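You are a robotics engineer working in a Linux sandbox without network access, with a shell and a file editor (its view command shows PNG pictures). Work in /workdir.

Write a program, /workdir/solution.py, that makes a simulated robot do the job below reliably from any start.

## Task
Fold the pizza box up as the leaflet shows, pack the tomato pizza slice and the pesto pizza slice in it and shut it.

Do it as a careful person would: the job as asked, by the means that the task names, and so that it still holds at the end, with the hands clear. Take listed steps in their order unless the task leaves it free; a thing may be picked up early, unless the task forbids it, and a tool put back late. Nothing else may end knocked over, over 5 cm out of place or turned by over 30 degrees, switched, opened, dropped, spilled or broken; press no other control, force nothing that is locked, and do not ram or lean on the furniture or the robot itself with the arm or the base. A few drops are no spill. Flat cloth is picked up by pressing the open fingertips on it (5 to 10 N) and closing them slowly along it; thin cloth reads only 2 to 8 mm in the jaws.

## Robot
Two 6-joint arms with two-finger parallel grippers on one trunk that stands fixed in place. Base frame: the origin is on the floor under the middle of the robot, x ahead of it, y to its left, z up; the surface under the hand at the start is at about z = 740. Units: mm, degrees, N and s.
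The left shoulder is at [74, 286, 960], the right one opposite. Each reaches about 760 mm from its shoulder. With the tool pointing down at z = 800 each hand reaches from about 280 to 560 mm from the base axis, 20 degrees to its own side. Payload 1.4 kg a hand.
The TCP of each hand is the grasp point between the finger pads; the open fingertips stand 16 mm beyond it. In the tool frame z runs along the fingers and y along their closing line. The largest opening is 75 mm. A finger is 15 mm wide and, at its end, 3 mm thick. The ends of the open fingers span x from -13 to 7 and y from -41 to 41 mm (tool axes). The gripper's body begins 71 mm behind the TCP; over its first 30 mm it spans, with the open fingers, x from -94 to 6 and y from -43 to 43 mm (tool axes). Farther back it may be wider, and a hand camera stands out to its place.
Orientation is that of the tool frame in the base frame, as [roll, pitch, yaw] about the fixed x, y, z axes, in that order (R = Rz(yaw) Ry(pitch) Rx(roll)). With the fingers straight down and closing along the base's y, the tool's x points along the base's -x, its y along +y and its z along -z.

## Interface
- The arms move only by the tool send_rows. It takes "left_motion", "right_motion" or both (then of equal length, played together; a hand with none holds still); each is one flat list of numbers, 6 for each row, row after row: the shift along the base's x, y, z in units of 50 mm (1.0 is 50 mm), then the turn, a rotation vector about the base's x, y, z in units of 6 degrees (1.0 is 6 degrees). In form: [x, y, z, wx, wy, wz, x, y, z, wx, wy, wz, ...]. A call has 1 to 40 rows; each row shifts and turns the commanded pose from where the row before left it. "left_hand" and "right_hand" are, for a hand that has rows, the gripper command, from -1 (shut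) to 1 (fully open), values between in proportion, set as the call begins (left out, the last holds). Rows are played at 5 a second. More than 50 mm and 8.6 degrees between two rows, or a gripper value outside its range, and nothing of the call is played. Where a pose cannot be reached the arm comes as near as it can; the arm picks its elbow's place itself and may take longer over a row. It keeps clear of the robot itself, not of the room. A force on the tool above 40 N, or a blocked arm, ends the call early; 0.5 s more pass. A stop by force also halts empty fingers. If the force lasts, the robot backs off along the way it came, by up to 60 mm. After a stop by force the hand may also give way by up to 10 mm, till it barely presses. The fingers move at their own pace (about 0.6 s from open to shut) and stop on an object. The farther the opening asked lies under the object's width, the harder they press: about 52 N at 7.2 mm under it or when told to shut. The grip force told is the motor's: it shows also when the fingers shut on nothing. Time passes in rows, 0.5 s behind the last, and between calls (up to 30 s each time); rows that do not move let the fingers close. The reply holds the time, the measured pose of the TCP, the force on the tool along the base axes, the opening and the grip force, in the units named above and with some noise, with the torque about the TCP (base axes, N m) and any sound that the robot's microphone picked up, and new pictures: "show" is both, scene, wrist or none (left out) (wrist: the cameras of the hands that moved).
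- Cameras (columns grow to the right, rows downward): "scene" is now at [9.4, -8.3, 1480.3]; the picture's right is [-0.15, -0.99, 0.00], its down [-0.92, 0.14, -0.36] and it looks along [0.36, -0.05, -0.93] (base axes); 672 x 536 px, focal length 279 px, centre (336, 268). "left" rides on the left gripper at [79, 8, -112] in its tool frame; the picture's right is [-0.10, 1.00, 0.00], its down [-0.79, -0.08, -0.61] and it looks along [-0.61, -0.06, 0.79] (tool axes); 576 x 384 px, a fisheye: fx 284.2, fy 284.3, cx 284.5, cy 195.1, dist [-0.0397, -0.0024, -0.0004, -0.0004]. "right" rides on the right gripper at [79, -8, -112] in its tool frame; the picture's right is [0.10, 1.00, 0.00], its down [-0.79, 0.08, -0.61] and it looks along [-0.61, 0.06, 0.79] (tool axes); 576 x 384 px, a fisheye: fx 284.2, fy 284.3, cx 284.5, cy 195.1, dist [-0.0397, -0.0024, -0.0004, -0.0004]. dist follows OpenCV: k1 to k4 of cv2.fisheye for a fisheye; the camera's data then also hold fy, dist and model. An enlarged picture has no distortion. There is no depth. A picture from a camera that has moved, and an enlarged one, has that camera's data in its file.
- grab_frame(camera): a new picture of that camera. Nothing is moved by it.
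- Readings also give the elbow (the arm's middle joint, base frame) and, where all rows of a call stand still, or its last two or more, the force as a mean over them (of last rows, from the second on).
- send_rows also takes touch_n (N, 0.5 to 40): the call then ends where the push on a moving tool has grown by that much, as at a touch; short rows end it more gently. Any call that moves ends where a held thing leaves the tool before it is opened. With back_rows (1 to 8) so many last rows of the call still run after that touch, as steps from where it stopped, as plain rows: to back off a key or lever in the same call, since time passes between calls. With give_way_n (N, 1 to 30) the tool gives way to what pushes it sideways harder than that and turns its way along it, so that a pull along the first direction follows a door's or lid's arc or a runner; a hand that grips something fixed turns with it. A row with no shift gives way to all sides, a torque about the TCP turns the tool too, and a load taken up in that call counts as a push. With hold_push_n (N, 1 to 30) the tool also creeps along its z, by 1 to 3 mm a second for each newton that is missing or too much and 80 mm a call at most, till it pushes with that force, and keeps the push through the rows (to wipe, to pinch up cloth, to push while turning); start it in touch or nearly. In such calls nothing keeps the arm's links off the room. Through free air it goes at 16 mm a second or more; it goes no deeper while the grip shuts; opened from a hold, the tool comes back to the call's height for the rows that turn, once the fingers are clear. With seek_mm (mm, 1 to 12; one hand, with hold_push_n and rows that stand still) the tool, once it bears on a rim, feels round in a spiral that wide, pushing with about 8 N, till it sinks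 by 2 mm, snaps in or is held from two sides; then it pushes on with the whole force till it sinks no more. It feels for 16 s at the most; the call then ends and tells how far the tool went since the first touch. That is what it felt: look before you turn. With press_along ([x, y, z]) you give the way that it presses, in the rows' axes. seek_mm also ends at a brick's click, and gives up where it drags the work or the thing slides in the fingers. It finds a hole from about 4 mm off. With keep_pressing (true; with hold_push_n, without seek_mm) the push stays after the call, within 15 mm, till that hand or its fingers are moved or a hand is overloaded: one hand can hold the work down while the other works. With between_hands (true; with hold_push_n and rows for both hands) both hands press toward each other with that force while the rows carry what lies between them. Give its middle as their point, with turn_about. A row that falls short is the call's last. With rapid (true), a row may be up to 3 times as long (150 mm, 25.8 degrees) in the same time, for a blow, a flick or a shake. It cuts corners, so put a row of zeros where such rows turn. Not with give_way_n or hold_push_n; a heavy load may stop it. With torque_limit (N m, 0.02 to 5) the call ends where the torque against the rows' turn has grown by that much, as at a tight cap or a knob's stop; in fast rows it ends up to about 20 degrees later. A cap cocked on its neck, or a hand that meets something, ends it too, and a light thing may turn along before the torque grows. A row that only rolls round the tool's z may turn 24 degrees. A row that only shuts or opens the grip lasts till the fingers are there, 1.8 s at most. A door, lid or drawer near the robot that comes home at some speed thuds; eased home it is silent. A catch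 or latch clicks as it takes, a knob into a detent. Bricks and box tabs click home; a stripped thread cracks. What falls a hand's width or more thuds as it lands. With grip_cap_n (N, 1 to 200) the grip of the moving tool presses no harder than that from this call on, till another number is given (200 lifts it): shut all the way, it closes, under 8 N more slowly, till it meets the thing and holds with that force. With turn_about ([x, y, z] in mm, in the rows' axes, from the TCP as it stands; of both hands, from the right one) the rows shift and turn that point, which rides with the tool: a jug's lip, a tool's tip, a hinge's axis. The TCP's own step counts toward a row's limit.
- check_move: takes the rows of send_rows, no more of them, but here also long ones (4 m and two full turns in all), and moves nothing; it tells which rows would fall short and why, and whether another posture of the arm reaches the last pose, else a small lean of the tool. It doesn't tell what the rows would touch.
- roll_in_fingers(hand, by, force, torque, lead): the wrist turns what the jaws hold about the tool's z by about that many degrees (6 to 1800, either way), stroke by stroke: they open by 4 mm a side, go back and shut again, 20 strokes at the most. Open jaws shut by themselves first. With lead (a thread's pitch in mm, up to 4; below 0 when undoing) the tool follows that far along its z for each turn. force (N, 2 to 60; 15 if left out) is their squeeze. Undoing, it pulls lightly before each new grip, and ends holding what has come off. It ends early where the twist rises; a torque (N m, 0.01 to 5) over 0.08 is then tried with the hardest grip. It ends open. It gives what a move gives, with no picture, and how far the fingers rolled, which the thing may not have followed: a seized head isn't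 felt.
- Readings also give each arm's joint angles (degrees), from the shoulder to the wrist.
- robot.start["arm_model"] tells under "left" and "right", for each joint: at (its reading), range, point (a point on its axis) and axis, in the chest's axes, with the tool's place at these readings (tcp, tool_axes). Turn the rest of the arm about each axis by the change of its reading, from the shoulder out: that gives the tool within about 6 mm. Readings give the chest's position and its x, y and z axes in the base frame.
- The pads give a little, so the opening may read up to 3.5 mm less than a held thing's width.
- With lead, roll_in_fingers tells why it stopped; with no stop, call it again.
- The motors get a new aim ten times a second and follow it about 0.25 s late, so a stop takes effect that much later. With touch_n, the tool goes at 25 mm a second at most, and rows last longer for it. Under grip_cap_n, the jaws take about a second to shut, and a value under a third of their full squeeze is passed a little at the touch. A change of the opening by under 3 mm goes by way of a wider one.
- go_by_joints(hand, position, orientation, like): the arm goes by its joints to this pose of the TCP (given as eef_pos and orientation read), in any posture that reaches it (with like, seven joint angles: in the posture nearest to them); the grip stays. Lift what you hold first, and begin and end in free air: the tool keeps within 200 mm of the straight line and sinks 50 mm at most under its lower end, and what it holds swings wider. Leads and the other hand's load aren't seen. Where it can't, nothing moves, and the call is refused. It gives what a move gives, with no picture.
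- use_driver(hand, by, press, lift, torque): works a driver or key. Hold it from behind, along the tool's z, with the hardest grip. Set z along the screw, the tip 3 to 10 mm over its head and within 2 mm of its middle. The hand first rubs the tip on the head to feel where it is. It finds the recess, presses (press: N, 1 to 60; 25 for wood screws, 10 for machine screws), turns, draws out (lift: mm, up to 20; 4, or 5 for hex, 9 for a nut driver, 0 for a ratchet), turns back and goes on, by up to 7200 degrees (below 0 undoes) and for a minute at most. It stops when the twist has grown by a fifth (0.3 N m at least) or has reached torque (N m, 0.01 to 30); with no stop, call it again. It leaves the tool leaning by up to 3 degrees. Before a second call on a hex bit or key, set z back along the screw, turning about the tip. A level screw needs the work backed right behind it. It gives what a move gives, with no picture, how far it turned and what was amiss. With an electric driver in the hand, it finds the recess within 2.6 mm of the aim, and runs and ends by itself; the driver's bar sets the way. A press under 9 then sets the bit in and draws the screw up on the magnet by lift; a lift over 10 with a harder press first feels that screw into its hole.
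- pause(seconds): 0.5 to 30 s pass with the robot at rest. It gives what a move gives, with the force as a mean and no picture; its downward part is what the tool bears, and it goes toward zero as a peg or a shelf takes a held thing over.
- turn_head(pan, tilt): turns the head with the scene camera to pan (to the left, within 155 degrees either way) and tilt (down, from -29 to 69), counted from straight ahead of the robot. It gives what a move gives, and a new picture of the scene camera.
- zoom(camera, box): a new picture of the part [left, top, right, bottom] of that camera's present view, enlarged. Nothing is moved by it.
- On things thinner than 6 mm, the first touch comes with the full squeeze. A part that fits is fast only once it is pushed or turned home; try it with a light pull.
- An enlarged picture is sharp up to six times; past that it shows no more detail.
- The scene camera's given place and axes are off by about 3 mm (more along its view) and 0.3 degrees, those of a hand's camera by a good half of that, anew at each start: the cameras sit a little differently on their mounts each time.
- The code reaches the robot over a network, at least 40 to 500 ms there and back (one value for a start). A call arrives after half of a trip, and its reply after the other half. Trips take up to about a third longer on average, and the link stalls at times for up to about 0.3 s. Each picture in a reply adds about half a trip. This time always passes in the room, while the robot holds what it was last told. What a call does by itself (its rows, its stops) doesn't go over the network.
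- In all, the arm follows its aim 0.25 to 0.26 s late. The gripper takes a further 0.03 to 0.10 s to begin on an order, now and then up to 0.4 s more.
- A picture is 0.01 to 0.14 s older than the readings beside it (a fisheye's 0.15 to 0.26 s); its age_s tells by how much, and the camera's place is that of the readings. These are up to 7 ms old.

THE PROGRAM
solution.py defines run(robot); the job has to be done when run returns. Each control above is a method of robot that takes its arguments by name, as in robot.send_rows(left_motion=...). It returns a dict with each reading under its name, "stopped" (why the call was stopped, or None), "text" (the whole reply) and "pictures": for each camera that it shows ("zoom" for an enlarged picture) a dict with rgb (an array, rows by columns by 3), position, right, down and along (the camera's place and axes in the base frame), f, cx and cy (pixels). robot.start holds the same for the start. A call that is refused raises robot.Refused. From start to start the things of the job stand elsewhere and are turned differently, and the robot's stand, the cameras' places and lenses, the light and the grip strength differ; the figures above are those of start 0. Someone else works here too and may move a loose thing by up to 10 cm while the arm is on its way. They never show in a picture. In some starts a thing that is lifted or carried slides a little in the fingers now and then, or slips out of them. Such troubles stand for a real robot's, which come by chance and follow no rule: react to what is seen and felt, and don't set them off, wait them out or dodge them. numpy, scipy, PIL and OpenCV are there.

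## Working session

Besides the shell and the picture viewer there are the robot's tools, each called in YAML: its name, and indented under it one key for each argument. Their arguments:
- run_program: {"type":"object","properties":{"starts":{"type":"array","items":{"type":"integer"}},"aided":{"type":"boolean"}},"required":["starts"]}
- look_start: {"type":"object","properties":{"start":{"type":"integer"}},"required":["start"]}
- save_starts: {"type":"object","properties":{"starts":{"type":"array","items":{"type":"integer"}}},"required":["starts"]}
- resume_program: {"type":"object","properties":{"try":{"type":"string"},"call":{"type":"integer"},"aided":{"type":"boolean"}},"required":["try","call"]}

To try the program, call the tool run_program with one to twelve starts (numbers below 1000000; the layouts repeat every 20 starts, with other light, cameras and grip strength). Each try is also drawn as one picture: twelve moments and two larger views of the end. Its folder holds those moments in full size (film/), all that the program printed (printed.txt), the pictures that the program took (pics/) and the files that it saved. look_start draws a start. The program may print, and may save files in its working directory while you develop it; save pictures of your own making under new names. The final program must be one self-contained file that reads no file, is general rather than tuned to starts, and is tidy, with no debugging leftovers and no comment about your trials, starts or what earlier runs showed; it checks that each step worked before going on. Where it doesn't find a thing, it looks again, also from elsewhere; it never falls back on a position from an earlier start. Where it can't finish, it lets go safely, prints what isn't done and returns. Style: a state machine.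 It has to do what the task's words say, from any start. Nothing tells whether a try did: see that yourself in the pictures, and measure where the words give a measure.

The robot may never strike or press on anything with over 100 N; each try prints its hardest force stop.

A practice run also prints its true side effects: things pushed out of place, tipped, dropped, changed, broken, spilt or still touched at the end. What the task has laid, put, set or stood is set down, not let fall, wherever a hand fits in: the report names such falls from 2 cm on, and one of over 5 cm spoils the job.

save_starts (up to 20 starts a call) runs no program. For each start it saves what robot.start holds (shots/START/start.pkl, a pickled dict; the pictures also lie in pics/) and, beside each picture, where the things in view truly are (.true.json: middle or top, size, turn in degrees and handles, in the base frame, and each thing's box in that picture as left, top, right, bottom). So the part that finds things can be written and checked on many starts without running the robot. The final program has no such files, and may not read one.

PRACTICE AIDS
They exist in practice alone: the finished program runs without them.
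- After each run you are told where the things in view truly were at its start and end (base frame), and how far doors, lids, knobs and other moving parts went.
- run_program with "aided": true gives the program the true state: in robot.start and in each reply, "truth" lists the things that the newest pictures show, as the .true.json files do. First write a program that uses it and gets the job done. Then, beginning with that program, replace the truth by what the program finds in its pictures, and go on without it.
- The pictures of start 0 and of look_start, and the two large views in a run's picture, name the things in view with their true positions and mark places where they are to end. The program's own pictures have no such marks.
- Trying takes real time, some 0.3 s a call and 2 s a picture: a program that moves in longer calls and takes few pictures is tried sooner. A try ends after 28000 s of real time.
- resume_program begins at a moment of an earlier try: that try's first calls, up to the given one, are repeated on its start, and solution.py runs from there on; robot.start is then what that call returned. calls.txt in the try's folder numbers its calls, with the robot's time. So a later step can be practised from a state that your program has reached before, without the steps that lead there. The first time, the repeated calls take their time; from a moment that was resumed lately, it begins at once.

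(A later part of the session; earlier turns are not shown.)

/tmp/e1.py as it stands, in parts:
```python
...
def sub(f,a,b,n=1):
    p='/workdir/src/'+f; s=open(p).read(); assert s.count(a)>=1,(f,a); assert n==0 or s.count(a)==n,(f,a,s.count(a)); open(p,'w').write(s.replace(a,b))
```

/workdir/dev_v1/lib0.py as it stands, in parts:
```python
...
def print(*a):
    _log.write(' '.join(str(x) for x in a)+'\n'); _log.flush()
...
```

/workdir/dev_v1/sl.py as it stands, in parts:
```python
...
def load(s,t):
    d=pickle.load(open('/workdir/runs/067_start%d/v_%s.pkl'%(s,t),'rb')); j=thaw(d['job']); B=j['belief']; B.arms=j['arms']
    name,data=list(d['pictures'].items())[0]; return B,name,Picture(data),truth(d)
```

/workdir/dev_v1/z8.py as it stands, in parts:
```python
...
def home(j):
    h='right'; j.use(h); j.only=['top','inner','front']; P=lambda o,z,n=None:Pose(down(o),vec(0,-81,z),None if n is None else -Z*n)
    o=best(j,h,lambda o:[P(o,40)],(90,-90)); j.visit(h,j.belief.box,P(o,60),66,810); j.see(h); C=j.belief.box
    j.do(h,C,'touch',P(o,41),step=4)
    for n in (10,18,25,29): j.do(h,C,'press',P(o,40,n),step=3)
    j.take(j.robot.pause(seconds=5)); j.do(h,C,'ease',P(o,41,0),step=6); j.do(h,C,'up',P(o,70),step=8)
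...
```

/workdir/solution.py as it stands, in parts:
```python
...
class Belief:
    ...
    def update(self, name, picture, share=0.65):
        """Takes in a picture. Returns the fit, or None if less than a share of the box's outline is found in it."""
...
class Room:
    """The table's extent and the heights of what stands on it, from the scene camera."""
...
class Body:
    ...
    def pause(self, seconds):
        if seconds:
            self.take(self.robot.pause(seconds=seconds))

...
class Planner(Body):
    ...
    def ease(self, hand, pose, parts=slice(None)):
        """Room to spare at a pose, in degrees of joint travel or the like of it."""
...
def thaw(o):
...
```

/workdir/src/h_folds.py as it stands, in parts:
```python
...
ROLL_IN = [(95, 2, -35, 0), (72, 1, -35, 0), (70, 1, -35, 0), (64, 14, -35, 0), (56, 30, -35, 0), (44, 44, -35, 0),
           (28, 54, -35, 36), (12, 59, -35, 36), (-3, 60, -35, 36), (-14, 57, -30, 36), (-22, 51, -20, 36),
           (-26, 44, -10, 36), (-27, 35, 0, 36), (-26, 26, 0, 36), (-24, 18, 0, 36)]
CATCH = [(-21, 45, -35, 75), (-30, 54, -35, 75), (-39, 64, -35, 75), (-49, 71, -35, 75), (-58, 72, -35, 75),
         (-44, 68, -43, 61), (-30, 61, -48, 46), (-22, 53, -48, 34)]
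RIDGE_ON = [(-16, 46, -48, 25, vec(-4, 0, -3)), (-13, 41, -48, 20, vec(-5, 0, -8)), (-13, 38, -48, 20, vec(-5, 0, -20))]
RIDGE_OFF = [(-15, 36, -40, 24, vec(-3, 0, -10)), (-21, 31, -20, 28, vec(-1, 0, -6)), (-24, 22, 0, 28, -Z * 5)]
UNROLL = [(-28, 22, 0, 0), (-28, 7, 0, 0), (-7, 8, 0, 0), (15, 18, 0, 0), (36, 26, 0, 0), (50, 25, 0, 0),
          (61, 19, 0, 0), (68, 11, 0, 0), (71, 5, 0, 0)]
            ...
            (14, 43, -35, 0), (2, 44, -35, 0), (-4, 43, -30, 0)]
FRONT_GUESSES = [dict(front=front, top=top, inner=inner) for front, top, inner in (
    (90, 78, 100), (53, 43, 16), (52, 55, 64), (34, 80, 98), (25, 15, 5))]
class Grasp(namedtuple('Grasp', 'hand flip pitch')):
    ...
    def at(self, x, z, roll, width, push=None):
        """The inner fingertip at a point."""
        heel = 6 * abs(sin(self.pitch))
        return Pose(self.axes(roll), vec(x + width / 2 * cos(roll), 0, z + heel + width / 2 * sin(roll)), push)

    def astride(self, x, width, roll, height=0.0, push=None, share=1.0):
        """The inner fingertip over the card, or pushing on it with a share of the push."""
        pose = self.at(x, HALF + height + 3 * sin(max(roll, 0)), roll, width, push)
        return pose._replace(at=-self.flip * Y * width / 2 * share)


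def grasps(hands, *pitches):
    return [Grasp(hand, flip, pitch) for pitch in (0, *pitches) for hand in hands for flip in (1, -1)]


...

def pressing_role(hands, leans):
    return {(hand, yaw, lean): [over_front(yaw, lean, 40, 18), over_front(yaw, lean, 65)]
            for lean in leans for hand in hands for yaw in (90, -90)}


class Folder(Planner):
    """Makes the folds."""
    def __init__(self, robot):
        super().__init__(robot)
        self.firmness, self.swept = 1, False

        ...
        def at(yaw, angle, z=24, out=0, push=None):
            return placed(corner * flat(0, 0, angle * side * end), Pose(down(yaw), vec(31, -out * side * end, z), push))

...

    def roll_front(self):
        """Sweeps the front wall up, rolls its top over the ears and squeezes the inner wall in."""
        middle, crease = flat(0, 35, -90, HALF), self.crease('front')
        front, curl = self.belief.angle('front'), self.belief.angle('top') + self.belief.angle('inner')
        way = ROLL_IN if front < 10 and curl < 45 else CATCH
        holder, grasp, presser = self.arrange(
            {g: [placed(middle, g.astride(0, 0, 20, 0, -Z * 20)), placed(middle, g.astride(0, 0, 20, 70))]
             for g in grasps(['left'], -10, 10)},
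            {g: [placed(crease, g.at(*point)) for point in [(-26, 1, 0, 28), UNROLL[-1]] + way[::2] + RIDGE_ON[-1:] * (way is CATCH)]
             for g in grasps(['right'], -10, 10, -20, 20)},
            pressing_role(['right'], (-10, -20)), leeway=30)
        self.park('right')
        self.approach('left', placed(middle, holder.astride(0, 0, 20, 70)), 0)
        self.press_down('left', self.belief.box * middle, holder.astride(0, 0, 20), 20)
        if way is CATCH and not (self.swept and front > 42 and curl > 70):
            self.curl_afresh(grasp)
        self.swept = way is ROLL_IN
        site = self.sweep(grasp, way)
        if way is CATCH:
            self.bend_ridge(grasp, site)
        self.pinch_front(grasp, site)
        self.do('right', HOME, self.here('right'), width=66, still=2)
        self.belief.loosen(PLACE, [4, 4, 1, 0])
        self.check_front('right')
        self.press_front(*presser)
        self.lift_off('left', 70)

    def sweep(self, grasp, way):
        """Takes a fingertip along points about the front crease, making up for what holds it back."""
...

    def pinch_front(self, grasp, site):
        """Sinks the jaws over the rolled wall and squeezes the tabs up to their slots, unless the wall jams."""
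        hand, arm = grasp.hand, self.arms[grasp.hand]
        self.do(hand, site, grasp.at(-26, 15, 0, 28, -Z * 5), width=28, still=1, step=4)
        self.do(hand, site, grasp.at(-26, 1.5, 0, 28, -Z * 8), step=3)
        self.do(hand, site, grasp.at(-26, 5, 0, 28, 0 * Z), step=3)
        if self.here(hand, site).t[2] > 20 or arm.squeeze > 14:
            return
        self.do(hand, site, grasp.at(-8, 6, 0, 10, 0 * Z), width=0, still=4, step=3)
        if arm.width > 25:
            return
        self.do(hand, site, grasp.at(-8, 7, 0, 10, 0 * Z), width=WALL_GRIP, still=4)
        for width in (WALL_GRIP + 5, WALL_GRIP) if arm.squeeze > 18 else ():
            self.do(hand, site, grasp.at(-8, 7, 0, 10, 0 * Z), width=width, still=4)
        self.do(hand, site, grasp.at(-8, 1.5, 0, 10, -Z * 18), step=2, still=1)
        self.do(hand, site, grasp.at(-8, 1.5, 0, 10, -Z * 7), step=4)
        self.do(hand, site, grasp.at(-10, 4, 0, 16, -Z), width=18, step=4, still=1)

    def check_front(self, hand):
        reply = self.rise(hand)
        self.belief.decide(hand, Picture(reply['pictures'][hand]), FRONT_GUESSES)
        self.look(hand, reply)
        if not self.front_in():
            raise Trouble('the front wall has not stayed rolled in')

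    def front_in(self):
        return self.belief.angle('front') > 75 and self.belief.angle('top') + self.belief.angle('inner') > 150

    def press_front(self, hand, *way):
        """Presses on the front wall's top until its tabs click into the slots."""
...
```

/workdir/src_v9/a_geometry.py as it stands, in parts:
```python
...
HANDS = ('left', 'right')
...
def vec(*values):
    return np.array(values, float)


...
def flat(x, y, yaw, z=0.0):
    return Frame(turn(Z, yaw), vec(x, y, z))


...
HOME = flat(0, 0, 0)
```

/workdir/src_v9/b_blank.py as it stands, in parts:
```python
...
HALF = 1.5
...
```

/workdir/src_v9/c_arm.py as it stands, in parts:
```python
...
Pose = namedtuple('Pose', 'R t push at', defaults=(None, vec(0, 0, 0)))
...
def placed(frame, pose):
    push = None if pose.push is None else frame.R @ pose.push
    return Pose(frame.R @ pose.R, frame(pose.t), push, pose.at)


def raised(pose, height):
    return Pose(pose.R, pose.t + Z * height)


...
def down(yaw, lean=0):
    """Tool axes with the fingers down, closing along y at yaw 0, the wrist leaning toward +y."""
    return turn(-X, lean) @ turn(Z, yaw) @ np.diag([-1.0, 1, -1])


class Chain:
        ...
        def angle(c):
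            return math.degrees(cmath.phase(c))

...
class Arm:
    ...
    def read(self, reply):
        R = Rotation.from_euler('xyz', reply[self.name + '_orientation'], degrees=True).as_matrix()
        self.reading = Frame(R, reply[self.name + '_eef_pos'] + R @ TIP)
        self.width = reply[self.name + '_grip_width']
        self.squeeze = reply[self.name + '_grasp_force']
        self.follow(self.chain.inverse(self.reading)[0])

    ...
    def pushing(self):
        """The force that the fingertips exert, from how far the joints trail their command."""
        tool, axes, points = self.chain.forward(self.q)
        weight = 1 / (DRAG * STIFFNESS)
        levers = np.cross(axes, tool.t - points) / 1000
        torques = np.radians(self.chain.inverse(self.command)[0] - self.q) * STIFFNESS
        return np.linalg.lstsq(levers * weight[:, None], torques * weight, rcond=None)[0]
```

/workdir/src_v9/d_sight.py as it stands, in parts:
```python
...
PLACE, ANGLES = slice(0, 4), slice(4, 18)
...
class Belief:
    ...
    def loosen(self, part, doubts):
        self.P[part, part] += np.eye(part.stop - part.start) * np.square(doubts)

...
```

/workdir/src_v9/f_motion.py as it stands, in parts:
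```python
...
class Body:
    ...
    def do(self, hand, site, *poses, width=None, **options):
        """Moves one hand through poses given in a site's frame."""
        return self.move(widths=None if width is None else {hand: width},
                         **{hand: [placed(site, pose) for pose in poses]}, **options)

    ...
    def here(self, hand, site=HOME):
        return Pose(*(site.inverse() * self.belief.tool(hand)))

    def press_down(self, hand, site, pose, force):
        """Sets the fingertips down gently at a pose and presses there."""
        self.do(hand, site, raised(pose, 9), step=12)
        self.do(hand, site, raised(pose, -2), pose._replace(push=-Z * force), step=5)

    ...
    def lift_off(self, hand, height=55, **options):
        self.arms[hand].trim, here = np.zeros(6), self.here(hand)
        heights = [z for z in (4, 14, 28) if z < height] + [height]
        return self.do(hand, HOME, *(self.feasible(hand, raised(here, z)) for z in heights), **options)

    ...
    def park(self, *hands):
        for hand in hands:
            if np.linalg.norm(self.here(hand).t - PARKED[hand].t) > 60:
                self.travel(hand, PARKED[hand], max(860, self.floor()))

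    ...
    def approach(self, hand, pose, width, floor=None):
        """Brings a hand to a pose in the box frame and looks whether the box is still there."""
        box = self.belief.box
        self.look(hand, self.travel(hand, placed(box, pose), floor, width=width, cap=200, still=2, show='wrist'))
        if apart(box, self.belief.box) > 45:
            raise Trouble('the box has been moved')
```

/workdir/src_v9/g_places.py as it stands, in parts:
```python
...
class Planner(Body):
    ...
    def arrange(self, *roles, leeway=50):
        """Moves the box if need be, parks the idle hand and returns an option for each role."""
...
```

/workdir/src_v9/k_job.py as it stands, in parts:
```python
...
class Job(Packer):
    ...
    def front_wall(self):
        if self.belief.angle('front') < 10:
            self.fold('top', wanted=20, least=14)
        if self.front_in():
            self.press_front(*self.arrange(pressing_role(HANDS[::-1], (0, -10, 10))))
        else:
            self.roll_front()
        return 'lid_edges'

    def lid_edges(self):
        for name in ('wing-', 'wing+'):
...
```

```bash
cd /workdir; cat > /tmp/p.py <<'E'
exec(open('/tmp/e1.py').read())
s=open('/workdir/src/h_folds.py').read()
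a=s.index("CATCH = "); b=s.index("FRONT_GUESSES = ")
s=s[:a]+'''CATCH = [(-21, 45, -35, 75), (-30, 54, -35, 75), (-39, 64, -35, 75), (-49, 71, -35, 75), (-58, 72, -35, 75),
         (-47, 64, -35, 62), (-38, 55, -35, 49), (-29, 47, -35, 36), (-24, 42, -27, 29), (-21, 36, -17, 24),
         (-20, 30, -8, 23), (-21, 24, 0, 24), (-24, 18, 0, 27)]
RIDGE = [(60, 8), (44, 18), (35, 29), (25, 37), (13, 42.5), (0, 44)]
'''+s[b:]
a=s.index("    def roll_front("); b=s.index("    def pinch_front(")
s=s[:a]+'''    def holding_role(self, *more):
        """The left hand's ways to hold the box down by its floor; more gives its poses about the front crease."""
        return {g: [placed(MIDDLE, g.astride(0, 0, 20, 0, -Z * 20)), placed(MIDDLE, g.astride(0, 0, 20, 70))]
                + [placed(self.crease('front'), g.at(*point)) for point in more] for g in grasps(['left'], -10, 10)}

    def hold_down(self, grasp):
        self.park('right')
        self.approach('left', placed(MIDDLE, grasp.astride(0, 0, 20, 70)), 0)
        self.press_down('left', self.belief.box * MIDDLE, grasp.astride(0, 0, 20), 20)

    def roll_front(self, way):
        """Sweeps the front wall up, rolls its top over the ears and squeezes the inner wall in."""
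        crease, arm = self.crease('front'), self.arms['right']
        holder, grasp, presser = self.arrange(
            self.holding_role(),
            {g: [placed(crease, g.at(*point)) for point in [(-26, 1, 0, 28)] + way[::2]]
             for g in grasps(['right'], -10, 10, -20, 20)},
            pressing_role(['right'], (-10, -20)), leeway=30)
        self.hold_down(holder)
        self.approach('right', placed(crease, raised(grasp.at(*way[0]), 43)), way[0][3])
        site = self.belief.box * crease
        self.do('right', site, grasp.at(*way[0]), grasp.at(*way[1]), step=8)
        for point in way[2:]:
            push = site.R.T @ arm.pushing() * (1, 0, 1)
            push *= 14 / max(14, np.linalg.norm(push))
            self.do('right', site, grasp.at(*point, push), width=point[3], step=6, angle=4)
        self.pinch_front(grasp, site)
        self.do('right', HOME, self.here('right'), width=66, still=2)
        self.belief.loosen(PLACE, [4, 4, 1, 0])
        self.check_front('right')
        self.press_front(*presser)
        self.lift_off('left', 70)

    def tuck_front(self):
        """For a wall that is already curled: one hand bears on its ridge, the other pushes the inner wall home."""
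        crease = self.crease('front')
        holder, (_, yaw), presser = self.arrange(
            self.holding_role(*TUCK), {('right', yaw): ridge_way(yaw) for yaw in (90, -90)},
            pressing_role(['right'], (-10, -20)), leeway=30)
        self.hold_down(holder)
        *sweep, lean_on, bear_on = ridge_way(yaw)
        self.approach('right', raised(sweep[0], 60), 0)
        box = self.belief.box
        self.do('right', box, *sweep, lean_on, step=6)
        self.do('right', box, bear_on, step=6, angle=3)
        self.lift_off('left', 14)
        for point in TUCK:
            self.do('left', box * crease, holder.at(*point), step=6, angle=4)
        self.do('right', box, bear_on._replace(push=-Z * 26), step=3, still=2)
        self.do('left', box * crease, holder.at(*TUCK[0]), step=8)
        self.do('right', box, bear_on._replace(push=0 * Z), step=8)
        self.lift_off('left', 70)
        self.lift_off('right', 30)
        self.park('left')
        self.belief.loosen(PLACE, [8, 8, 2, 0])
        self.check_front('right')
        self.press_front(*presser)

'''+s[b:]
s=s.replace("def pressing_role(","""def ridge_way(yaw):
    \"\"\"Shut fingertips that tip the front wall up by its ridge, and then bear on the ridge.\"\"\"
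    return [Pose(down(yaw, -40), vec(0, -86.6 - x, z + HALF)) for x, z in RIDGE] + [
        Pose(down(yaw, -40), vec(0, -83, 42), vec(0, 9, -18)), Pose(down(yaw, -28), vec(0, -82, 41), vec(0, 4, -22))]


def pressing_role(""")
s=s.replace("FRONT_GUESSES = ","""TUCK = [(-55, 12, 38, 0), (-24, 11, 38, 0), (-14, 10, 38, 0, vec(7, 0, -2)), (-8, 9, 38, 0, vec(15, 0, -4))]
MIDDLE = flat(0, 35, -90, HALF)
FRONT_GUESSES = """,1)
s=s.replace("self.firmness, self.swept = 1, False","self.firmness = 1")
open('/workdir/src/h_folds.py','w').write(s)
sub('k_job.py',"""        if self.front_in():
            self.press_front(*self.arrange(pressing_role(HANDS[::-1], (0, -10, 10))))
        else:
            self.roll_front()
""","""        if self.front_in():
            self.press_front(*self.arrange(pressing_role(HANDS[::-1], (0, -10, 10))))
        elif self.belief.angle('top') + self.belief.angle('inner') > 80:
            self.tuck_front()
        else:
            self.roll_front(ROLL_IN if self.belief.angle('front') < 35 else CATCH)
""")
E
python3 /tmp/p.py; cat > dev/extra.py <<'E'
_rf=Folder.tuck_front
def rf(s):
    LAST['once']=LAST.get('once',0)+1
    if LAST['once']==2: raise SystemExit
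    return _rf(s)
Folder.tuck_front=rf
E
python3 mk.py dev lid_edges runs/080_start46/cp_front_wall_254.pkl runs/080_start47/cp_front_wall_298.pkl
```

```text
(no output)
```

resume_program:
  try: "080_start46"
  call: 254
  aided: true

```text
start 46: the program ran to its end; ended at 888 s after 27 calls; force stops 0; side effects: none; picture: runs/093_start46/film.png
truly, at the start (base frame, mm): pizza box middle [356.0, 120.0, 741.0], turned 1.0 degrees; tomato pizza slice middle [458.0, -245.0, 763.0], turned -113.0 degrees; pizza box inside top [356.0, 122.0, 743.0], turned 1.0 degrees; pesto pizza slice middle [547.0, -290.0, 763.0], turned -120.0 degrees; pizza box left side middle [256.0, 119.0, 741.0], turned to 0.0 degrees (shut 90.0, open 0.0); pizza box front wall middle [358.0, 15.0, 741.0], turned to -0.0 degrees (shut 90.0, open 0.0); pizza box left front ear middle [258.0, 13.0, 741.0], turned to 0.0 degrees (shut 90.0, open 0.0); pizza box wall top middle [358.0, -7.0, 741.0], turned to 0.0 degrees (shut 90.0, open 0.0); pizza box back wall middle [354.0, 226.0, 741.0], turned to -0.0 degrees (shut 90.0, open 0.0); pizza box inner wall middle [358.0, -28.0, 741.0], turned to 0.0 degrees (shut 90.0, open 0.0); pizza box right side middle [456.0, 122.0, 741.0], turned to 0.0 degrees (shut 90.0, open 0.0); pizza box left back ear middle [255.0, 223.0, 741.0], turned to 0.0 degrees (shut 90.0, open 0.0); pizza box right front ear middle [457.0, 16.0, 741.0], turned to 0.0 degrees (shut 90.0, open 0.0); pizza box right back ear middle [454.0, 226.0, 741.0], turned to 0.0 degrees (shut 90.0, open 0.0); slim beaker middle [400.0, -790.0, 796.0], turned -90.0 degrees; pizza box lid middle [353.0, 326.0, 741.0], turned to 0.0 degrees (shut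 90.0, open 0.0)
truly, at the end (base frame, mm): pizza box middle [345.0, 89.0, 741.0], turned -1.0 degrees; tomato pizza slice middle [458.0, -245.0, 763.0], turned -113.0 degrees; pizza box inside top [345.0, 91.0, 743.0], turned -1.0 degrees; pesto pizza slice middle [547.0, -290.0, 763.0], turned -120.0 degrees; pizza box left back ear middle [285.0, 174.0, 761.0], turned to 88.8 degrees (shut 90.0, open 0.0); pizza box left side middle [263.0, 91.0, 760.0], turned to 86.9 degrees (shut 90.0, open 0.0); pizza box back wall middle [347.0, 195.0, 741.0], turned to 0.0 degrees (shut 90.0, open 0.0); pizza box right back ear middle [407.0, 172.0, 759.0], turned to 88.3 degrees (shut 90.0, open 0.0); pizza box inner wall middle [343.0, -4.0, 784.0], turned to 79.0 degrees (shut 90.0, open 0.0); pizza box right side middle [426.0, 88.0, 760.0], turned to 91.1 degrees (shut 90.0, open 0.0); pizza box left front ear middle [284.0, 6.0, 761.0], turned to 87.8 degrees (shut 90.0, open 0.0); pizza box lid middle [349.0, 295.0, 741.0], turned to -0.0 degrees (shut 90.0, open 0.0); pizza box left lid wing middle [258.0, 299.0, 742.0], turned to 0.0 degrees (shut 90.0, open 0.0); pizza box wall top middle [343.0, -21.0, 774.0], turned to 26.2 degrees (shut 90.0, open 0.0); pizza box front wall middle [343.0, -9.0, 756.0], turned to 52.2 degrees (shut 90.0, open 0.0); pizza box right front ear middle [402.0, 4.0, 759.0], turned to 88.2 degrees (shut 90.0, open 0.0)
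truly, parts that move: pizza box left side turns from 90 (shut) to 0 (open) degrees: 0 at the start, 0 to 91.5 on the way, 86.9 at the end; pizza box front wall turns from 90 (shut) to 0 (open) degrees: -0 at the start, -0 to 64.9 on the way, 52.2 at the end; pizza box left front ear turns from 90 (shut) to 0 (open) degrees: 0 at the start, 0 to 89.5 on the way, 87.8 at the end; pizza box wall top turns from 90 (shut) to 0 (open) degrees: 0 at the start, 0 to 37.6 on the way, 26.2 at the end; pizza box back wall turns from 90 (shut) to 0 (open) degrees: -0 at the start, -0.2 to 0.1 on the way, 0 at the end; pizza box inner wall turns from 90 (shut) to 0 (open) degrees: 0 at the start, 0 to 98.5 on the way, 79 at the end; pizza box right side turns from 90 (shut) to 0 (open) degrees: 0 at the start, 0 to 91.7 on the way, 91.1 at the end; pizza box left back ear turns from 90 (shut) to 0 (open) degrees: 0 at the start, 0 to 88.8 on the way, 88.8 at the end
front_wall: the arm fell short of a pose
```

```bash
cd /workdir; sh V 093_start46 254 403 front,top,inner | grep -v "let_go\|travel\|views\|LOOK\|press_down" | head -40; grep NOTE runs/093_start46/log.txt | cut -c1-250
```

```text
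259 tuck_front l[-3 43 -2] w0.0 g42 F[-1 0 -19] W18 r[-10 -67 37] w0.0 g42 F[0 0 -9] W8 T(345,106,0,0,0) front=60 inner=88 top=38
260 tuck_front l[-3 43 -2] w0.0 g42 F[-1 0 -19] W16 r[-12 -67 35] w0.0 g42 F[1 -1 -16] W15 T(345,106,0,0,0) front=61 inner=94 top=32
261 tuck_front l[-3 46 15] w0.0 g43 F[0 0 -1] W2 r[-12 -67 35] w0.0 g43 F[1 -1 -16] W15 T(345,106,0,0,0) front=61 inner=94 top=32
262 tuck_front l[-4 -29 12] w0.0 g42 F[-1 -1 -1] W2 r[-12 -67 35] w0.0 g42 F[1 -1 -16] W14 T(345,106,0,0,0) front=62 inner=94 top=32
263 tuck_front l[-1 -61 12] w0.0 g43 F[0 -1 -1] W2 r[-12 -67 35] w0.0 g42 F[1 -1 -16] W13 T(345,106,0,0,0) front=62 inner=94 top=32
264 tuck_front l[-2 -74 15] w0.0 g42 F[-1 -7 -3] W7 r[-11 -66 35] w0.0 g42 F[1 -1 -16] W16 T(345,106,1,0,0) front=62 inner=95 top=31
265 tuck_front l[1 -91 17] w0.0 g43 F[-2 -12 -5] W12 r[-17 -73 35] w0.0 g43 F[1 1 -20] W20 T(346,92,1,-1,0) front=63 inner=98 top=28
266 tuck_front l[1 -91 17] w0.0 g43 F[-2 -11 -4] W10 r[-16 -82 32] w0.0 g43 F[1 -3 -23] W21 T(346,91,1,-1,0) front=63 inner=98 top=28
276 anchor r[-14 -73 101] w13.8 g0 F[0 0 1] W1 T(345,89,0,-1,0) front=52 inner=79 top=26
  NOTE 266 right hand out of reach, approached as far as the arm can: row 14 (row 14: the arm would meet the other arm; short by 4.0 mm and 1.0 degrees)
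```

```bash
cd /workdir; cat > /tmp/p.py <<'E'
exec(open('/tmp/e1.py').read())
s=open('/workdir/src/h_folds.py').read()
a=s.index("RIDGE = "); b=s.index("TUCK = ")
s=s[:a]+'''LIFT = [(28, 53, -62, 52), (12, 55, -62, 52), (0, 61, -62, 52), (-8, 66, -62, 52), (-16, 69, -62, 52),
        (-24, 70, -62, 52, vec(-3, 0, 0))]
BEAR = [(-16, 53, -62, 35, vec(-4, 0, 0)), (-11, 43, -62, 26, vec(-4, 0, -4)), (-11, 38, -62, 26, vec(-4, 0, -21))]
'''+s[b:]
a=s.index("def ridge_way("); b=s.index("def pressing_role(")
s=s[:a]+s[b:]
a=s.index("    def tuck_front("); b=s.index("    def pinch_front(")
s=s[:a]+'''    def tuck_front(self):
        """For a wall that is already curled: one hand bears on its ridge, the other pushes the inner wall home."""
        crease = self.crease('front')
        holder, grasp, presser = self.arrange(
            self.holding_role(*TUCK), self.sweeping_role(LIFT[::2] + BEAR[-1:]),
            pressing_role(['right'], (-10, -20)), leeway=30)
        self.hold_down(holder)
        self.approach('right', placed(crease, raised(grasp.at(*LIFT[0]), 43)), LIFT[0][3])
        site = self.belief.box * crease
        self.do('right', site, *(grasp.at(*point) for point in LIFT), step=6)
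        for point in BEAR:
            self.do('right', site, grasp.at(*point), width=point[3], step=5)
        self.lift_off('left', 14)
        for point in TUCK:
            self.do('left', site, holder.at(*point), step=6, angle=4)
        self.pause(2)
        self.do('left', site, holder.at(*TUCK[0]), step=8)
        self.do('right', site, grasp.at(*BEAR[0]), width=66, step=8)
        self.lift_off('left', 70)
        self.park('left')
        self.belief.loosen(PLACE, [8, 8, 2, 0])
        self.check_front('right')
        self.press_front(*presser)

'''+s[b:]
s=s.replace("""        holder, grasp, presser = self.arrange(
            self.holding_role(),
            {g: [placed(crease, g.at(*point)) for point in [(-26, 1, 0, 28)] + way[::2]]
             for g in grasps(['right'], -10, 10, -20, 20)},
""","""        holder, grasp, presser = self.arrange(
            self.holding_role(), self.sweeping_role([(-26, 1, 0, 28)] + way[::2]),
""")
s=s.replace("    def hold_down(","""    def sweeping_role(self, points):
        return {g: [placed(self.crease('front'), g.at(*point)) for point in points]
                for g in grasps(['right'], -10, 10, -20, 20)}

    def hold_down(""")
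open('/workdir/src/h_folds.py','w').write(s)
E
python3 /tmp/p.py; python3 mk.py dev lid_edges runs/080_start46/cp_front_wall_254.pkl runs/080_start47/cp_front_wall_298.pkl; cat > /tmp/q.py <<'E'
import sys,pickle; sys.argv=['x']
src=open('/workdir/solution.py').read()
import os; os.chdir('/tmp')
exec(src)
n,t,st,room=pickle.load(open('/workdir/runs/080_start46/cp_front_wall_254.pkl','rb'))
J=thaw(st); J.belief.arms=J.arms; J.belief.room=Room.__new__(Room); J.room.__dict__.update(room)
for name,role in (('hold',J.holding_role(*TUCK)),('sweep',J.sweeping_role(LIFT[::2]+BEAR[-1:]))):
    for o,ps in role.items(): print(name,o,[round(float(J.ease(o[0],placed(J.belief.box,p))),1) for p in ps])
E
python3 /tmp/q.py
```

```text
hold Grasp(hand='left', flip=1, pitch=0) [-39.6, -39.6, -31.8, -25.4, -23.6, -22.5]
hold Grasp(hand='left', flip=-1, pitch=0) [21.2, 39.1, 38.3, 38.5, 26.6, 21.3]
hold Grasp(hand='left', flip=1, pitch=-10) [-46.0, -46.0, -42.4, -35.6, -33.6, -32.4]
hold Grasp(hand='left', flip=-1, pitch=-10) [21.2, 37.9, 48.6, 48.9, 26.7, 21.6]
hold Grasp(hand='left', flip=1, pitch=10) [-33.3, -33.3, -22.4, -16.8, -15.2, -14.3]
hold Grasp(hand='left', flip=-1, pitch=10) [13.2, 29.2, 26.2, 26.4, 26.4, 20.7]
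sweep Grasp(hand='right', flip=1, pitch=0) [-16.9, -10.9, -8.1, -7.9]
sweep Grasp(hand='right', flip=-1, pitch=0) [33.4, 35.8, 37.3, 12.1]
sweep Grasp(hand='right', flip=1, pitch=-10) [-34.3, -25.7, -21.6, -21.3]
sweep Grasp(hand='right', flip=-1, pitch=-10) [28.2, 29.4, 30.3, 12.6]
sweep Grasp(hand='right', flip=1, pitch=10) [-5.2, -1.3, 0.6, -16.7]
sweep Grasp(hand='right', flip=-1, pitch=10) [28.3, 28.2, 28.2, 7.5]
sweep Grasp(hand='right', flip=1, pitch=-20) [-56.9, -46.8, -41.5, -41.1]
sweep Grasp(hand='right', flip=-1, pitch=-20) [25.8, 25.7, 25.9, 11.8]
sweep Grasp(hand='right', flip=1, pitch=20) [-0.7, 4.7, 6.3, -24.1]
sweep Grasp(hand='right', flip=-1, pitch=20) [18.0, 17.9, 17.9, -7.6]
```

resume_program:
  try: "080_start46"
  call: 254
  aided: true

```text
start 46: the program ran to its end; ended at 924 s after 39 calls; force stops 0; side effects: none; picture: runs/094_start46/film.png
truly, at the start (base frame, mm): pizza box middle [356.0, 120.0, 741.0], turned 1.0 degrees; tomato pizza slice middle [458.0, -245.0, 763.0], turned -113.0 degrees; pizza box inside top [356.0, 122.0, 743.0], turned 1.0 degrees; pesto pizza slice middle [547.0, -290.0, 763.0], turned -120.0 degrees; pizza box left side middle [256.0, 119.0, 741.0], turned to 0.0 degrees (shut 90.0, open 0.0); pizza box front wall middle [358.0, 15.0, 741.0], turned to -0.0 degrees (shut 90.0, open 0.0); pizza box left front ear middle [258.0, 13.0, 741.0], turned to 0.0 degrees (shut 90.0, open 0.0); pizza box wall top middle [358.0, -7.0, 741.0], turned to 0.0 degrees (shut 90.0, open 0.0); pizza box back wall middle [354.0, 226.0, 741.0], turned to -0.0 degrees (shut 90.0, open 0.0); pizza box inner wall middle [358.0, -28.0, 741.0], turned to 0.0 degrees (shut 90.0, open 0.0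); pizza box right side middle [456.0, 122.0, 741.0], turned to 0.0 degrees (shut 90.0, open 0.0); pizza box left back ear middle [255.0, 223.0, 741.0], turned to 0.0 degrees (shut 90.0, open 0.0); pizza box right front ear middle [457.0, 16.0, 741.0], turned to 0.0 degrees (shut 90.0, open 0.0); pizza box right back ear middle [454.0, 226.0, 741.0], turned to 0.0 degrees (shut 90.0, open 0.0); slim beaker middle [400.0, -790.0, 796.0], turned -90.0 degrees; pizza box lid middle [353.0, 326.0, 741.0], turned to 0.0 degrees (shut 90.0, open 0.0)
truly, at the end (base frame, mm): pizza box middle [344.0, 140.0, 742.0], turned 0.0 degrees; tomato pizza slice middle [458.0, -245.0, 763.0], turned -113.0 degrees; pizza box inside top [344.0, 142.0, 743.0], turned 0.0 degrees; pesto pizza slice middle [547.0, -290.0, 763.0], turned -120.0 degrees; pizza box left back ear middle [283.0, 224.0, 761.0], turned to 88.7 degrees (shut 90.0, open 0.0); pizza box left side middle [262.0, 140.0, 760.0], turned to 86.9 degrees (shut 90.0, open 0.0); pizza box right back ear middle [405.0, 224.0, 760.0], turned to 88.2 degrees (shut 90.0, open 0.0); pizza box back wall middle [345.0, 245.0, 742.0], turned to -0.0 degrees (shut 90.0, open 0.0); pizza box right side middle [426.0, 140.0, 760.0], turned to 90.8 degrees (shut 90.0, open 0.0); pizza box left front ear middle [284.0, 54.0, 761.0], turned to 83.1 degrees (shut 90.0, open 0.0); pizza box inner wall middle [344.0, 22.0, 772.0], turned to 78.7 degrees (shut 90.0, open 0.0); pizza box right front ear middle [403.0, 56.0, 760.0], turned to 87.9 degrees (shut 90.0, open 0.0); pizza box lid middle [345.0, 345.0, 741.0], turned to 0.0 degrees (shut 90.0, open 0.0); pizza box front wall middle [344.0, 36.0, 747.0], turned to 15.5 degrees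 (shut 90.0, open 0.0); pizza box left lid wing middle [254.0, 348.0, 742.0], turned to 0.0 degrees (shut 90.0, open 0.0); pizza box wall top middle [344.0, 15.0, 754.0], turned to 25.9 degrees (shut 90.0, open 0.0)
truly, parts that move: pizza box left side turns from 90 (shut) to 0 (open) degrees: 0 at the start, 0 to 92.4 on the way, 86.9 at the end; pizza box front wall turns from 90 (shut) to 0 (open) degrees: -0 at the start, -0 to 90.7 on the way, 15.5 at the end; pizza box left front ear turns from 90 (shut) to 0 (open) degrees: 0 at the start, 0 to 90 on the way, 83.1 at the end; pizza box wall top turns from 90 (shut) to 0 (open) degrees: 0 at the start, 0 to 41.8 on the way, 25.9 at the end; pizza box back wall turns from 90 (shut) to 0 (open) degrees: -0 at the start, -1.3 to 0.2 on the way, -0 at the end; pizza box inner wall turns from 90 (shut) to 0 (open) degrees: 0 at the start, 0 to 97.3 on the way, 78.7 at the end; pizza box right side turns from 90 (shut) to 0 (open) degrees: 0 at the start, 0 to 91 on the way, 90.8 at the end; pizza box left back ear turns from 90 (shut) to 0 (open) degrees: 0 at the start, 0 to 88.8 on the way, 88.7 at the end
front_wall: the front wall has not stayed rolled in
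```

```bash
cd /workdir; sh V 094_start46 254 403 front,top,inner | grep -v "let_go\|views\|LOOK\|press_down" | head -40; grep NOTE runs/094_start46/log.txt | cut -c1-250
```

```text
255 travel l[-2 37 74] w0.0 g42 F[0 -1 -1] W0 T(345,106,0,0,0) front=52 inner=79 top=18
258 travel l[-4 41 -1] w0.0 g42 F[-1 0 -20] W16 r[-2 -125 75] w51.9 g0 F[0 -1 1] W1 T(345,106,0,0,0) front=52 inner=79 top=18
259 tuck_front l[-4 41 -1] w0.0 g43 F[-1 0 -20] W17 r[2 -76 50] w52.4 g1 F[0 2 1] W2 T(345,106,0,0,0) front=81 inner=79 top=18
260 tuck_front l[-4 41 -1] w0.0 g42 F[-1 0 -19] W16 r[0 -73 47] w35.1 g0 F[1 2 1] W2 T(345,107,0,0,0) front=91 inner=79 top=18
261 tuck_front l[-4 41 -1] w0.0 g42 F[-1 0 -19] W17 r[-3 -78 31] w26.4 g1 F[0 2 -2] W2 T(345,107,0,0,0) front=82 inner=79 top=25
262 tuck_front l[-4 42 -1] w0.0 g42 F[-1 0 -20] W17 r[-5 -82 17] w27.5 g8 F[1 1 -16] W17 T(345,107,0,0,0) front=76 inner=93 top=38
263 tuck_front l[-4 45 14] w0.0 g42 F[0 0 0] W2 r[-5 -82 18] w27.4 g8 F[1 1 -16] W17 T(345,107,0,0,0) front=77 inner=93 top=39
264 tuck_front l[-1 -29 13] w0.0 g42 F[-1 -3 -3] W1 r[-5 -82 18] w27.4 g8 F[1 1 -16] W17 T(345,107,1,0,0) front=77 inner=91 top=41
265 tuck_front l[1 -58 12] w0.0 g42 F[-1 -2 -3] W0 r[-5 -82 18] w27.4 g7 F[1 1 -16] W16 T(345,107,1,0,0) front=77 inner=90 top=42
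266 tuck_front l[-1 -71 13] w0.0 g42 F[-1 -8 -4] W6 r[-5 -81 18] w27.2 g14 F[1 1 -17] W18 T(345,106,6,0,4) front=79 inner=97 top=37
267 tuck_front l[-4 -71 9] w0.0 g42 F[-1 -19 -7] W0 r[-8 -79 28] w25.9 g0 F[1 3 -22] W0 T(341,117,1,1,0) front=56 inner=90 top=29
268 tuck_front l[-2 -97 14] w0.0 g42 F[-1 -7 1] W6 r[-11 -94 5] w24.7 g0 F[1 8 -16] W26 T(344,135,1,-1,0) front=2 inner=91 top=28
269 tuck_front l[-2 -97 14] w0.0 g42 F[-1 -7 1] W7 r[-11 -94 5] w24.5 g0 F[1 8 -16] W26 T(344,135,1,-1,0) front=2 inner=91 top=28
270 tuck_front l[0 -35 17] w0.0 g42 F[-1 2 -1] W1 r[-11 -94 6] w24.5 g0 F[1 8 -17] W25 T(344,137,1,-1,0) front=9 inner=86 top=27
271 tuck_front l[0 -35 17] w0.0 g42 F[-1 2 -1] W1 r[0 -77 34] w66.3 g0 F[0 1 3] W0 T(344,138,1,0,0) front=17 inner=79 top=26
272 tuck_front l[4 -39 93] w0.0 g42 F[0 1 -1] W1 r[0 -77 34] w66.3 g0 F[0 0 4] W0 T(344,138,1,0,0) front=17 inner=79 top=26
273 anchor l[2 -37 92] w0.0 g42 F[0 0 -1] W1 r[0 -77 34] w66.3 g0 F[0 0 4] W1 T(344,138,1,0,0) front=17 inner=79 top=26
274 travel r[0 -77 34] w66.3 g0 F[0 0 4] W0 T(344,138,1,0,0) front=17 inner=79 top=26
275 rise r[0 -81 94] w66.3 g0 F[0 0 4] W1 T(344,138,1,0,0) front=17 inner=79 top=26
276 anchor r[4 -113 104] w66.3 g0 F[0 0 1] W1 T(344,138,1,0,0) front=17 inner=79 top=26
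277 travel r[-1 -81 64] w66.3 g0 F[0 0 -1] W0 T(346,141,1,0,0) front=21 inner=79 top=26
278 rise r[-2 -82 112] w66.3 g0 F[0 0 3] W0 T(346,141,1,0,0) front=21 inner=79 top=26
279 rise r[-2 -81 164] w66.3 g0 F[0 0 1] W1 T(346,141,1,0,0) front=21 inner=79 top=26
280 press_front r[-3 -81 63] w66.3 g0 F[0 0 -1] W1 T(346,141,1,0,0) front=21 inner=79 top=26
281 press_front r[-1 -82 52] w66.3 g0 F[0 0 -1] W2 T(346,141,1,0,0) front=21 inner=79 top=26
282 press_front r[1 -80 50] w66.3 g0 F[0 0 -1] W2 T(346,141,1,0,0) front=21 inner=79 top=26
283 press_front r[0 -81 43] w66.3 g0 F[0 0 -1] W2 T(346,141,1,0,0) front=21 inner=79 top=26
284 press_front r[-6 -89 26] w66.4 g0 F[0 0 -7] W6 T(345,140,1,0,0) front=18 inner=79 top=26
285 press_front r[-9 -89 23] w66.3 g0 F[0 -1 -14] W16 T(345,140,2,0,1) front=3 inner=79 top=26
286 press_front r[-9 -89 22] w66.4 g0 F[0 -1 -21] W21 T(345,140,3,0,2) front=2 inner=79 top=26
287 press_front r[-2 -87 31] w66.8 g0 F[0 0 2] W2 T(344,140,1,0,0) front=16 inner=79 top=26
288 rise r[0 -87 105] w66.8 g0 F[0 0 1] W0 T(344,140,1,0,0) front=16 inner=79 top=26
289 travel T(344,140,1,0,0)
291 travel r[-65 -55 189] w66.8 g0 F[0 0 -1] W1 T(344,140,1,0,0) front=16 inner=79
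292 travel T(344,140,1,0,0)
293 travel l[-25 58 187] w0.0 g42 F[0 0 -1] W1 T(344,140,1,0,0) front=16 inner=79 top=26
  NOTE 267 stopped in row 3 (right hand): the held thing left the tool; the commanded pose is now the measured one
```

```bash
cd /workdir; cat > /tmp/p.py <<'E'
exec(open('/tmp/e1.py').read())
s=open('/workdir/src/h_folds.py').read()
a=s.index("LIFT = "); b=s.index("TUCK = ")
s=s[:a]+'''LIFT = [(28, 53, -62, 52), (12, 55, -62, 52), (0, 61, -62, 52), (-8, 67, -62, 52), (-16, 71, -62, 52),
        (-23, 72, -62, 52, vec(-6, 0, 0))]
BEAR = [(-15, 58, -62, 35, vec(-8, 0, 0)), (-8, 45, -62, 19, vec(-9, 0, 0)), (-8, 39, -62, 19, vec(-10, 0, -21)),
        (-8, 39, -62, 19, vec(-6, 0, -21))]
'''+s[b:]
s=s.replace("self.sweeping_role(LIFT[::2] + BEAR[-1:])","self.sweeping_role(LIFT[::2] + BEAR[-2:])")
s=s.replace("grasp.at(*BEAR[0]), width=66","grasp.at(-12, 56, -62, 40), width=66")
open('/workdir/src/h_folds.py','w').write(s)
E
python3 /tmp/p.py; python3 mk.py dev lid_edges runs/080_start46/cp_front_wall_254.pkl runs/080_start47/cp_front_wall_298.pkl; python3 /tmp/q.py | grep "flip=-1"
```

```text
hold Grasp(hand='left', flip=-1, pitch=0) [21.2, 39.1, 38.3, 38.5, 26.6, 21.3]
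hold Grasp(hand='left', flip=-1, pitch=-10) [21.2, 37.9, 48.6, 48.9, 26.7, 21.6]
hold Grasp(hand='left', flip=-1, pitch=10) [13.2, 29.2, 26.2, 26.4, 26.4, 20.7]
sweep Grasp(hand='right', flip=-1, pitch=0) [33.4, 35.8, 37.3, 13.1]
sweep Grasp(hand='right', flip=-1, pitch=-10) [28.2, 29.4, 30.3, 13.5]
sweep Grasp(hand='right', flip=-1, pitch=10) [28.3, 28.2, 28.2, 8.3]
sweep Grasp(hand='right', flip=-1, pitch=-20) [25.8, 25.7, 25.9, 12.6]
sweep Grasp(hand='right', flip=-1, pitch=20) [18.0, 17.9, 17.9, -6.9]
```

resume_program:
  try: "080_start46"
  call: 254
  aided: true

```text
start 46: the program ran to its end; ended at 916 s after 38 calls; force stops 0; side effects: none; picture: runs/095_start46/film.png
truly, at the start (base frame, mm): pizza box middle [356.0, 120.0, 741.0], turned 1.0 degrees; tomato pizza slice middle [458.0, -245.0, 763.0], turned -113.0 degrees; pizza box inside top [356.0, 122.0, 743.0], turned 1.0 degrees; pesto pizza slice middle [547.0, -290.0, 763.0], turned -120.0 degrees; pizza box left side middle [256.0, 119.0, 741.0], turned to 0.0 degrees (shut 90.0, open 0.0); pizza box front wall middle [358.0, 15.0, 741.0], turned to -0.0 degrees (shut 90.0, open 0.0); pizza box left front ear middle [258.0, 13.0, 741.0], turned to 0.0 degrees (shut 90.0, open 0.0); pizza box wall top middle [358.0, -7.0, 741.0], turned to 0.0 degrees (shut 90.0, open 0.0); pizza box back wall middle [354.0, 226.0, 741.0], turned to -0.0 degrees (shut 90.0, open 0.0); pizza box inner wall middle [358.0, -28.0, 741.0], turned to 0.0 degrees (shut 90.0, open 0.0); pizza box right side middle [456.0, 122.0, 741.0], turned to 0.0 degrees (shut 90.0, open 0.0); pizza box left back ear middle [255.0, 223.0, 741.0], turned to 0.0 degrees (shut 90.0, open 0.0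); pizza box right front ear middle [457.0, 16.0, 741.0], turned to 0.0 degrees (shut 90.0, open 0.0); pizza box right back ear middle [454.0, 226.0, 741.0], turned to 0.0 degrees (shut 90.0, open 0.0); slim beaker middle [400.0, -790.0, 796.0], turned -90.0 degrees; pizza box lid middle [353.0, 326.0, 741.0], turned to 0.0 degrees (shut 90.0, open 0.0)
truly, at the end (base frame, mm): pizza box middle [344.0, 110.0, 742.0], turned 0.0 degrees; tomato pizza slice middle [458.0, -245.0, 763.0], turned -113.0 degrees; pizza box inside top [344.0, 112.0, 743.0], turned 0.0 degrees; pesto pizza slice middle [547.0, -290.0, 763.0], turned -120.0 degrees; pizza box left back ear middle [283.0, 193.0, 761.0], turned to 88.8 degrees (shut 90.0, open 0.0); pizza box left side middle [262.0, 109.0, 760.0], turned to 86.9 degrees (shut 90.0, open 0.0); pizza box right back ear middle [404.0, 194.0, 760.0], turned to 88.3 degrees (shut 90.0, open 0.0); pizza box back wall middle [344.0, 215.0, 742.0], turned to -0.0 degrees (shut 90.0, open 0.0); pizza box right side middle [426.0, 110.0, 760.0], turned to 90.6 degrees (shut 90.0, open 0.0); pizza box inner wall middle [345.0, 11.0, 783.0], turned to 79.0 degrees (shut 90.0, open 0.0); pizza box left front ear middle [285.0, 25.0, 761.0], turned to 86.5 degrees (shut 90.0, open 0.0); pizza box lid middle [343.0, 315.0, 741.0], turned to 0.0 degrees (shut 90.0, open 0.0); pizza box left lid wing middle [252.0, 317.0, 742.0], turned to 0.0 degrees (shut 90.0, open 0.0); pizza box wall top middle [345.0, -4.0, 771.0], turned to 26.1 degrees (shut 90.0, open 0.0); pizza box front wall middle [345.0, 10.0, 755.0], turned to 45.0 degrees (shut 90.0, open 0.0); pizza box right front ear middle [403.0, 26.0, 760.0], turned to 86.6 degrees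 (shut 90.0, open 0.0)
truly, parts that move: pizza box left side turns from 90 (shut) to 0 (open) degrees: 0 at the start, 0 to 90.7 on the way, 86.9 at the end; pizza box front wall turns from 90 (shut) to 0 (open) degrees: -0 at the start, -0 to 90.7 on the way, 45 at the end; pizza box left front ear turns from 90 (shut) to 0 (open) degrees: 0 at the start, 0 to 91.3 on the way, 86.5 at the end; pizza box wall top turns from 90 (shut) to 0 (open) degrees: 0 at the start, 0 to 58.1 on the way, 26.1 at the end; pizza box back wall turns from 90 (shut) to 0 (open) degrees: -0 at the start, -1 to 0.4 on the way, -0 at the end; pizza box inner wall turns from 90 (shut) to 0 (open) degrees: 0 at the start, 0 to 108.2 on the way, 79 at the end; pizza box right side turns from 90 (shut) to 0 (open) degrees: 0 at the start, 0 to 91 on the way, 90.6 at the end; pizza box left back ear turns from 90 (shut) to 0 (open) degrees: 0 at the start, 0 to 88.8 on the way, 88.8 at the end
front_wall: the front wall has not stayed rolled in
```

```bash
cd /workdir; sh V 095_start46 254 403 front,top,inner | grep -v "let_go\|views\|LOOK\|press_down" | head -30; grep NOTE runs/095_start46/log.txt | cut -c1-250
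```

```text
255 travel l[-1 38 74] w0.0 g42 F[0 -1 -1] W0 T(345,106,0,0,0) front=52 inner=79 top=18
258 travel l[-4 42 -2] w0.0 g42 F[-1 0 -19] W17 r[-3 -124 75] w52.3 g0 F[0 -2 1] W0 T(345,106,0,0,0) front=52 inner=79 top=18
259 tuck_front l[-4 42 -2] w0.0 g42 F[-1 0 -19] W17 r[2 -73 53] w52.3 g2 F[0 3 1] W3 T(345,106,0,0,0) front=85 inner=79 top=18
260 tuck_front l[-4 42 -2] w0.0 g42 F[-1 0 -19] W17 r[0 -74 49] w35.6 g2 F[0 4 2] W5 T(345,107,0,0,0) front=91 inner=79 top=18
261 tuck_front l[-4 42 -2] w0.0 g42 F[-1 0 -19] W15 r[-2 -75 43] w19.0 g2 F[0 5 2] W3 T(345,108,0,0,0) front=91 inner=79 top=18
262 tuck_front l[-4 42 -2] w0.0 g42 F[-1 0 -19] W18 r[-7 -79 24] w20.3 g8 F[1 5 -16] W19 T(345,108,0,0,0) front=84 inner=86 top=53
263 tuck_front l[-4 42 -1] w0.0 g42 F[-1 0 -19] W18 r[-7 -80 24] w20.4 g9 F[1 2 -17] W19 T(345,108,0,0,0) front=84 inner=86 top=53
264 tuck_front l[-5 44 15] w0.0 g42 F[0 1 0] W0 r[-7 -80 24] w20.4 g9 F[1 2 -17] W18 T(345,108,1,0,0) front=84 inner=86 top=53
265 tuck_front l[-3 -28 12] w0.0 g43 F[-1 -2 -2] W2 r[-7 -80 24] w20.4 g9 F[1 2 -17] W18 T(345,108,1,0,0) front=84 inner=86 top=54
266 tuck_front l[-1 -58 10] w0.0 g42 F[-1 -2 -2] W1 r[-7 -80 24] w20.4 g8 F[1 2 -17] W18 T(345,108,1,0,1) front=84 inner=85 top=54
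267 tuck_front l[-3 -72 7] w0.0 g43 F[-1 -5 0] W5 r[-7 -80 24] w20.1 g7 F[1 2 -17] W18 T(345,108,7,0,4) front=87 inner=103 top=53
268 tuck_front l[-3 -77 6] w0.0 g42 F[-1 -14 -3] W11 r[-7 -80 24] w19.9 g8 F[1 3 -17] W21 T(345,107,7,0,4) front=88 inner=108 top=53
269 tuck_front l[-3 -77 5] w0.0 g42 F[-1 -13 -2] W10 r[-6 -81 25] w20.2 g9 F[1 3 -17] W21 T(345,106,6,0,4) front=88 inner=108 top=53
270 tuck_front l[0 -30 15] w0.0 g42 F[-1 0 -1] W1 r[-6 -81 25] w20.2 g10 F[1 3 -18] W19 T(345,106,1,0,0) front=83 inner=82 top=58
271 tuck_front l[0 -30 15] w0.0 g42 F[-1 0 -1] W0 r[-2 -87 37] w65.6 g0 F[0 -3 2] W1 T(345,106,1,0,0) front=52 inner=79 top=26
272 tuck_front l[2 -26 85] w0.0 g42 F[-1 -1 -1] W1 r[-2 -87 37] w65.6 g0 F[0 -2 2] W0 T(345,106,1,0,0) front=52 inner=79 top=26
273 travel r[-2 -87 37] w65.6 g0 F[0 -2 2] W0 T(345,106,1,0,0) front=52 inner=79 top=26
274 rise r[1 -87 107] w65.6 g0 F[0 -2 1] W0 T(346,109,0,1,0) front=52 inner=79 top=26
275 travel r[-1 -80 66] w65.6 g0 F[0 0 -2] W1 T(346,109,0,1,0) front=52 inner=79 top=26
276 press_front r[-1 -81 52] w65.6 g0 F[0 0 -3] W2 T(346,109,0,1,0) front=52 inner=79 top=26
277 press_front r[1 -79 50] w65.7 g0 F[0 0 -3] W2 T(346,109,0,1,0) front=52 inner=80 top=26
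278 press_front r[0 -79 43] w65.6 g0 F[0 0 -2] W1 T(346,109,0,1,0) front=49 inner=87 top=29
279 press_front r[-4 -83 34] w65.6 g0 F[1 0 -12] W8 T(345,109,1,1,0) front=43 inner=94 top=34
280 press_front r[-5 -84 33] w65.6 g0 F[0 0 -18] W17 T(345,109,3,1,1) front=42 inner=94 top=35
281 press_front r[-7 -85 31] w65.6 g0 F[0 0 -24] W22 T(345,109,3,1,2) front=42 inner=94 top=35
282 press_front r[-4 -82 36] w65.6 g0 F[0 0 -1] W0 T(345,109,1,1,0) front=41 inner=93 top=35
283 rise r[-5 -82 107] w65.6 g0 F[0 0 0] W0 T(344,110,1,0,0) front=45 inner=79 top=26
288 travel T(344,110,1,0,0)
290 travel r[-54 -30 193] w74.7 g0 F[1 1 -4] W1 T(344,110,1,0,0) front=45 inner=79 top=26
291 travel T(344,110,1,0,0)
```

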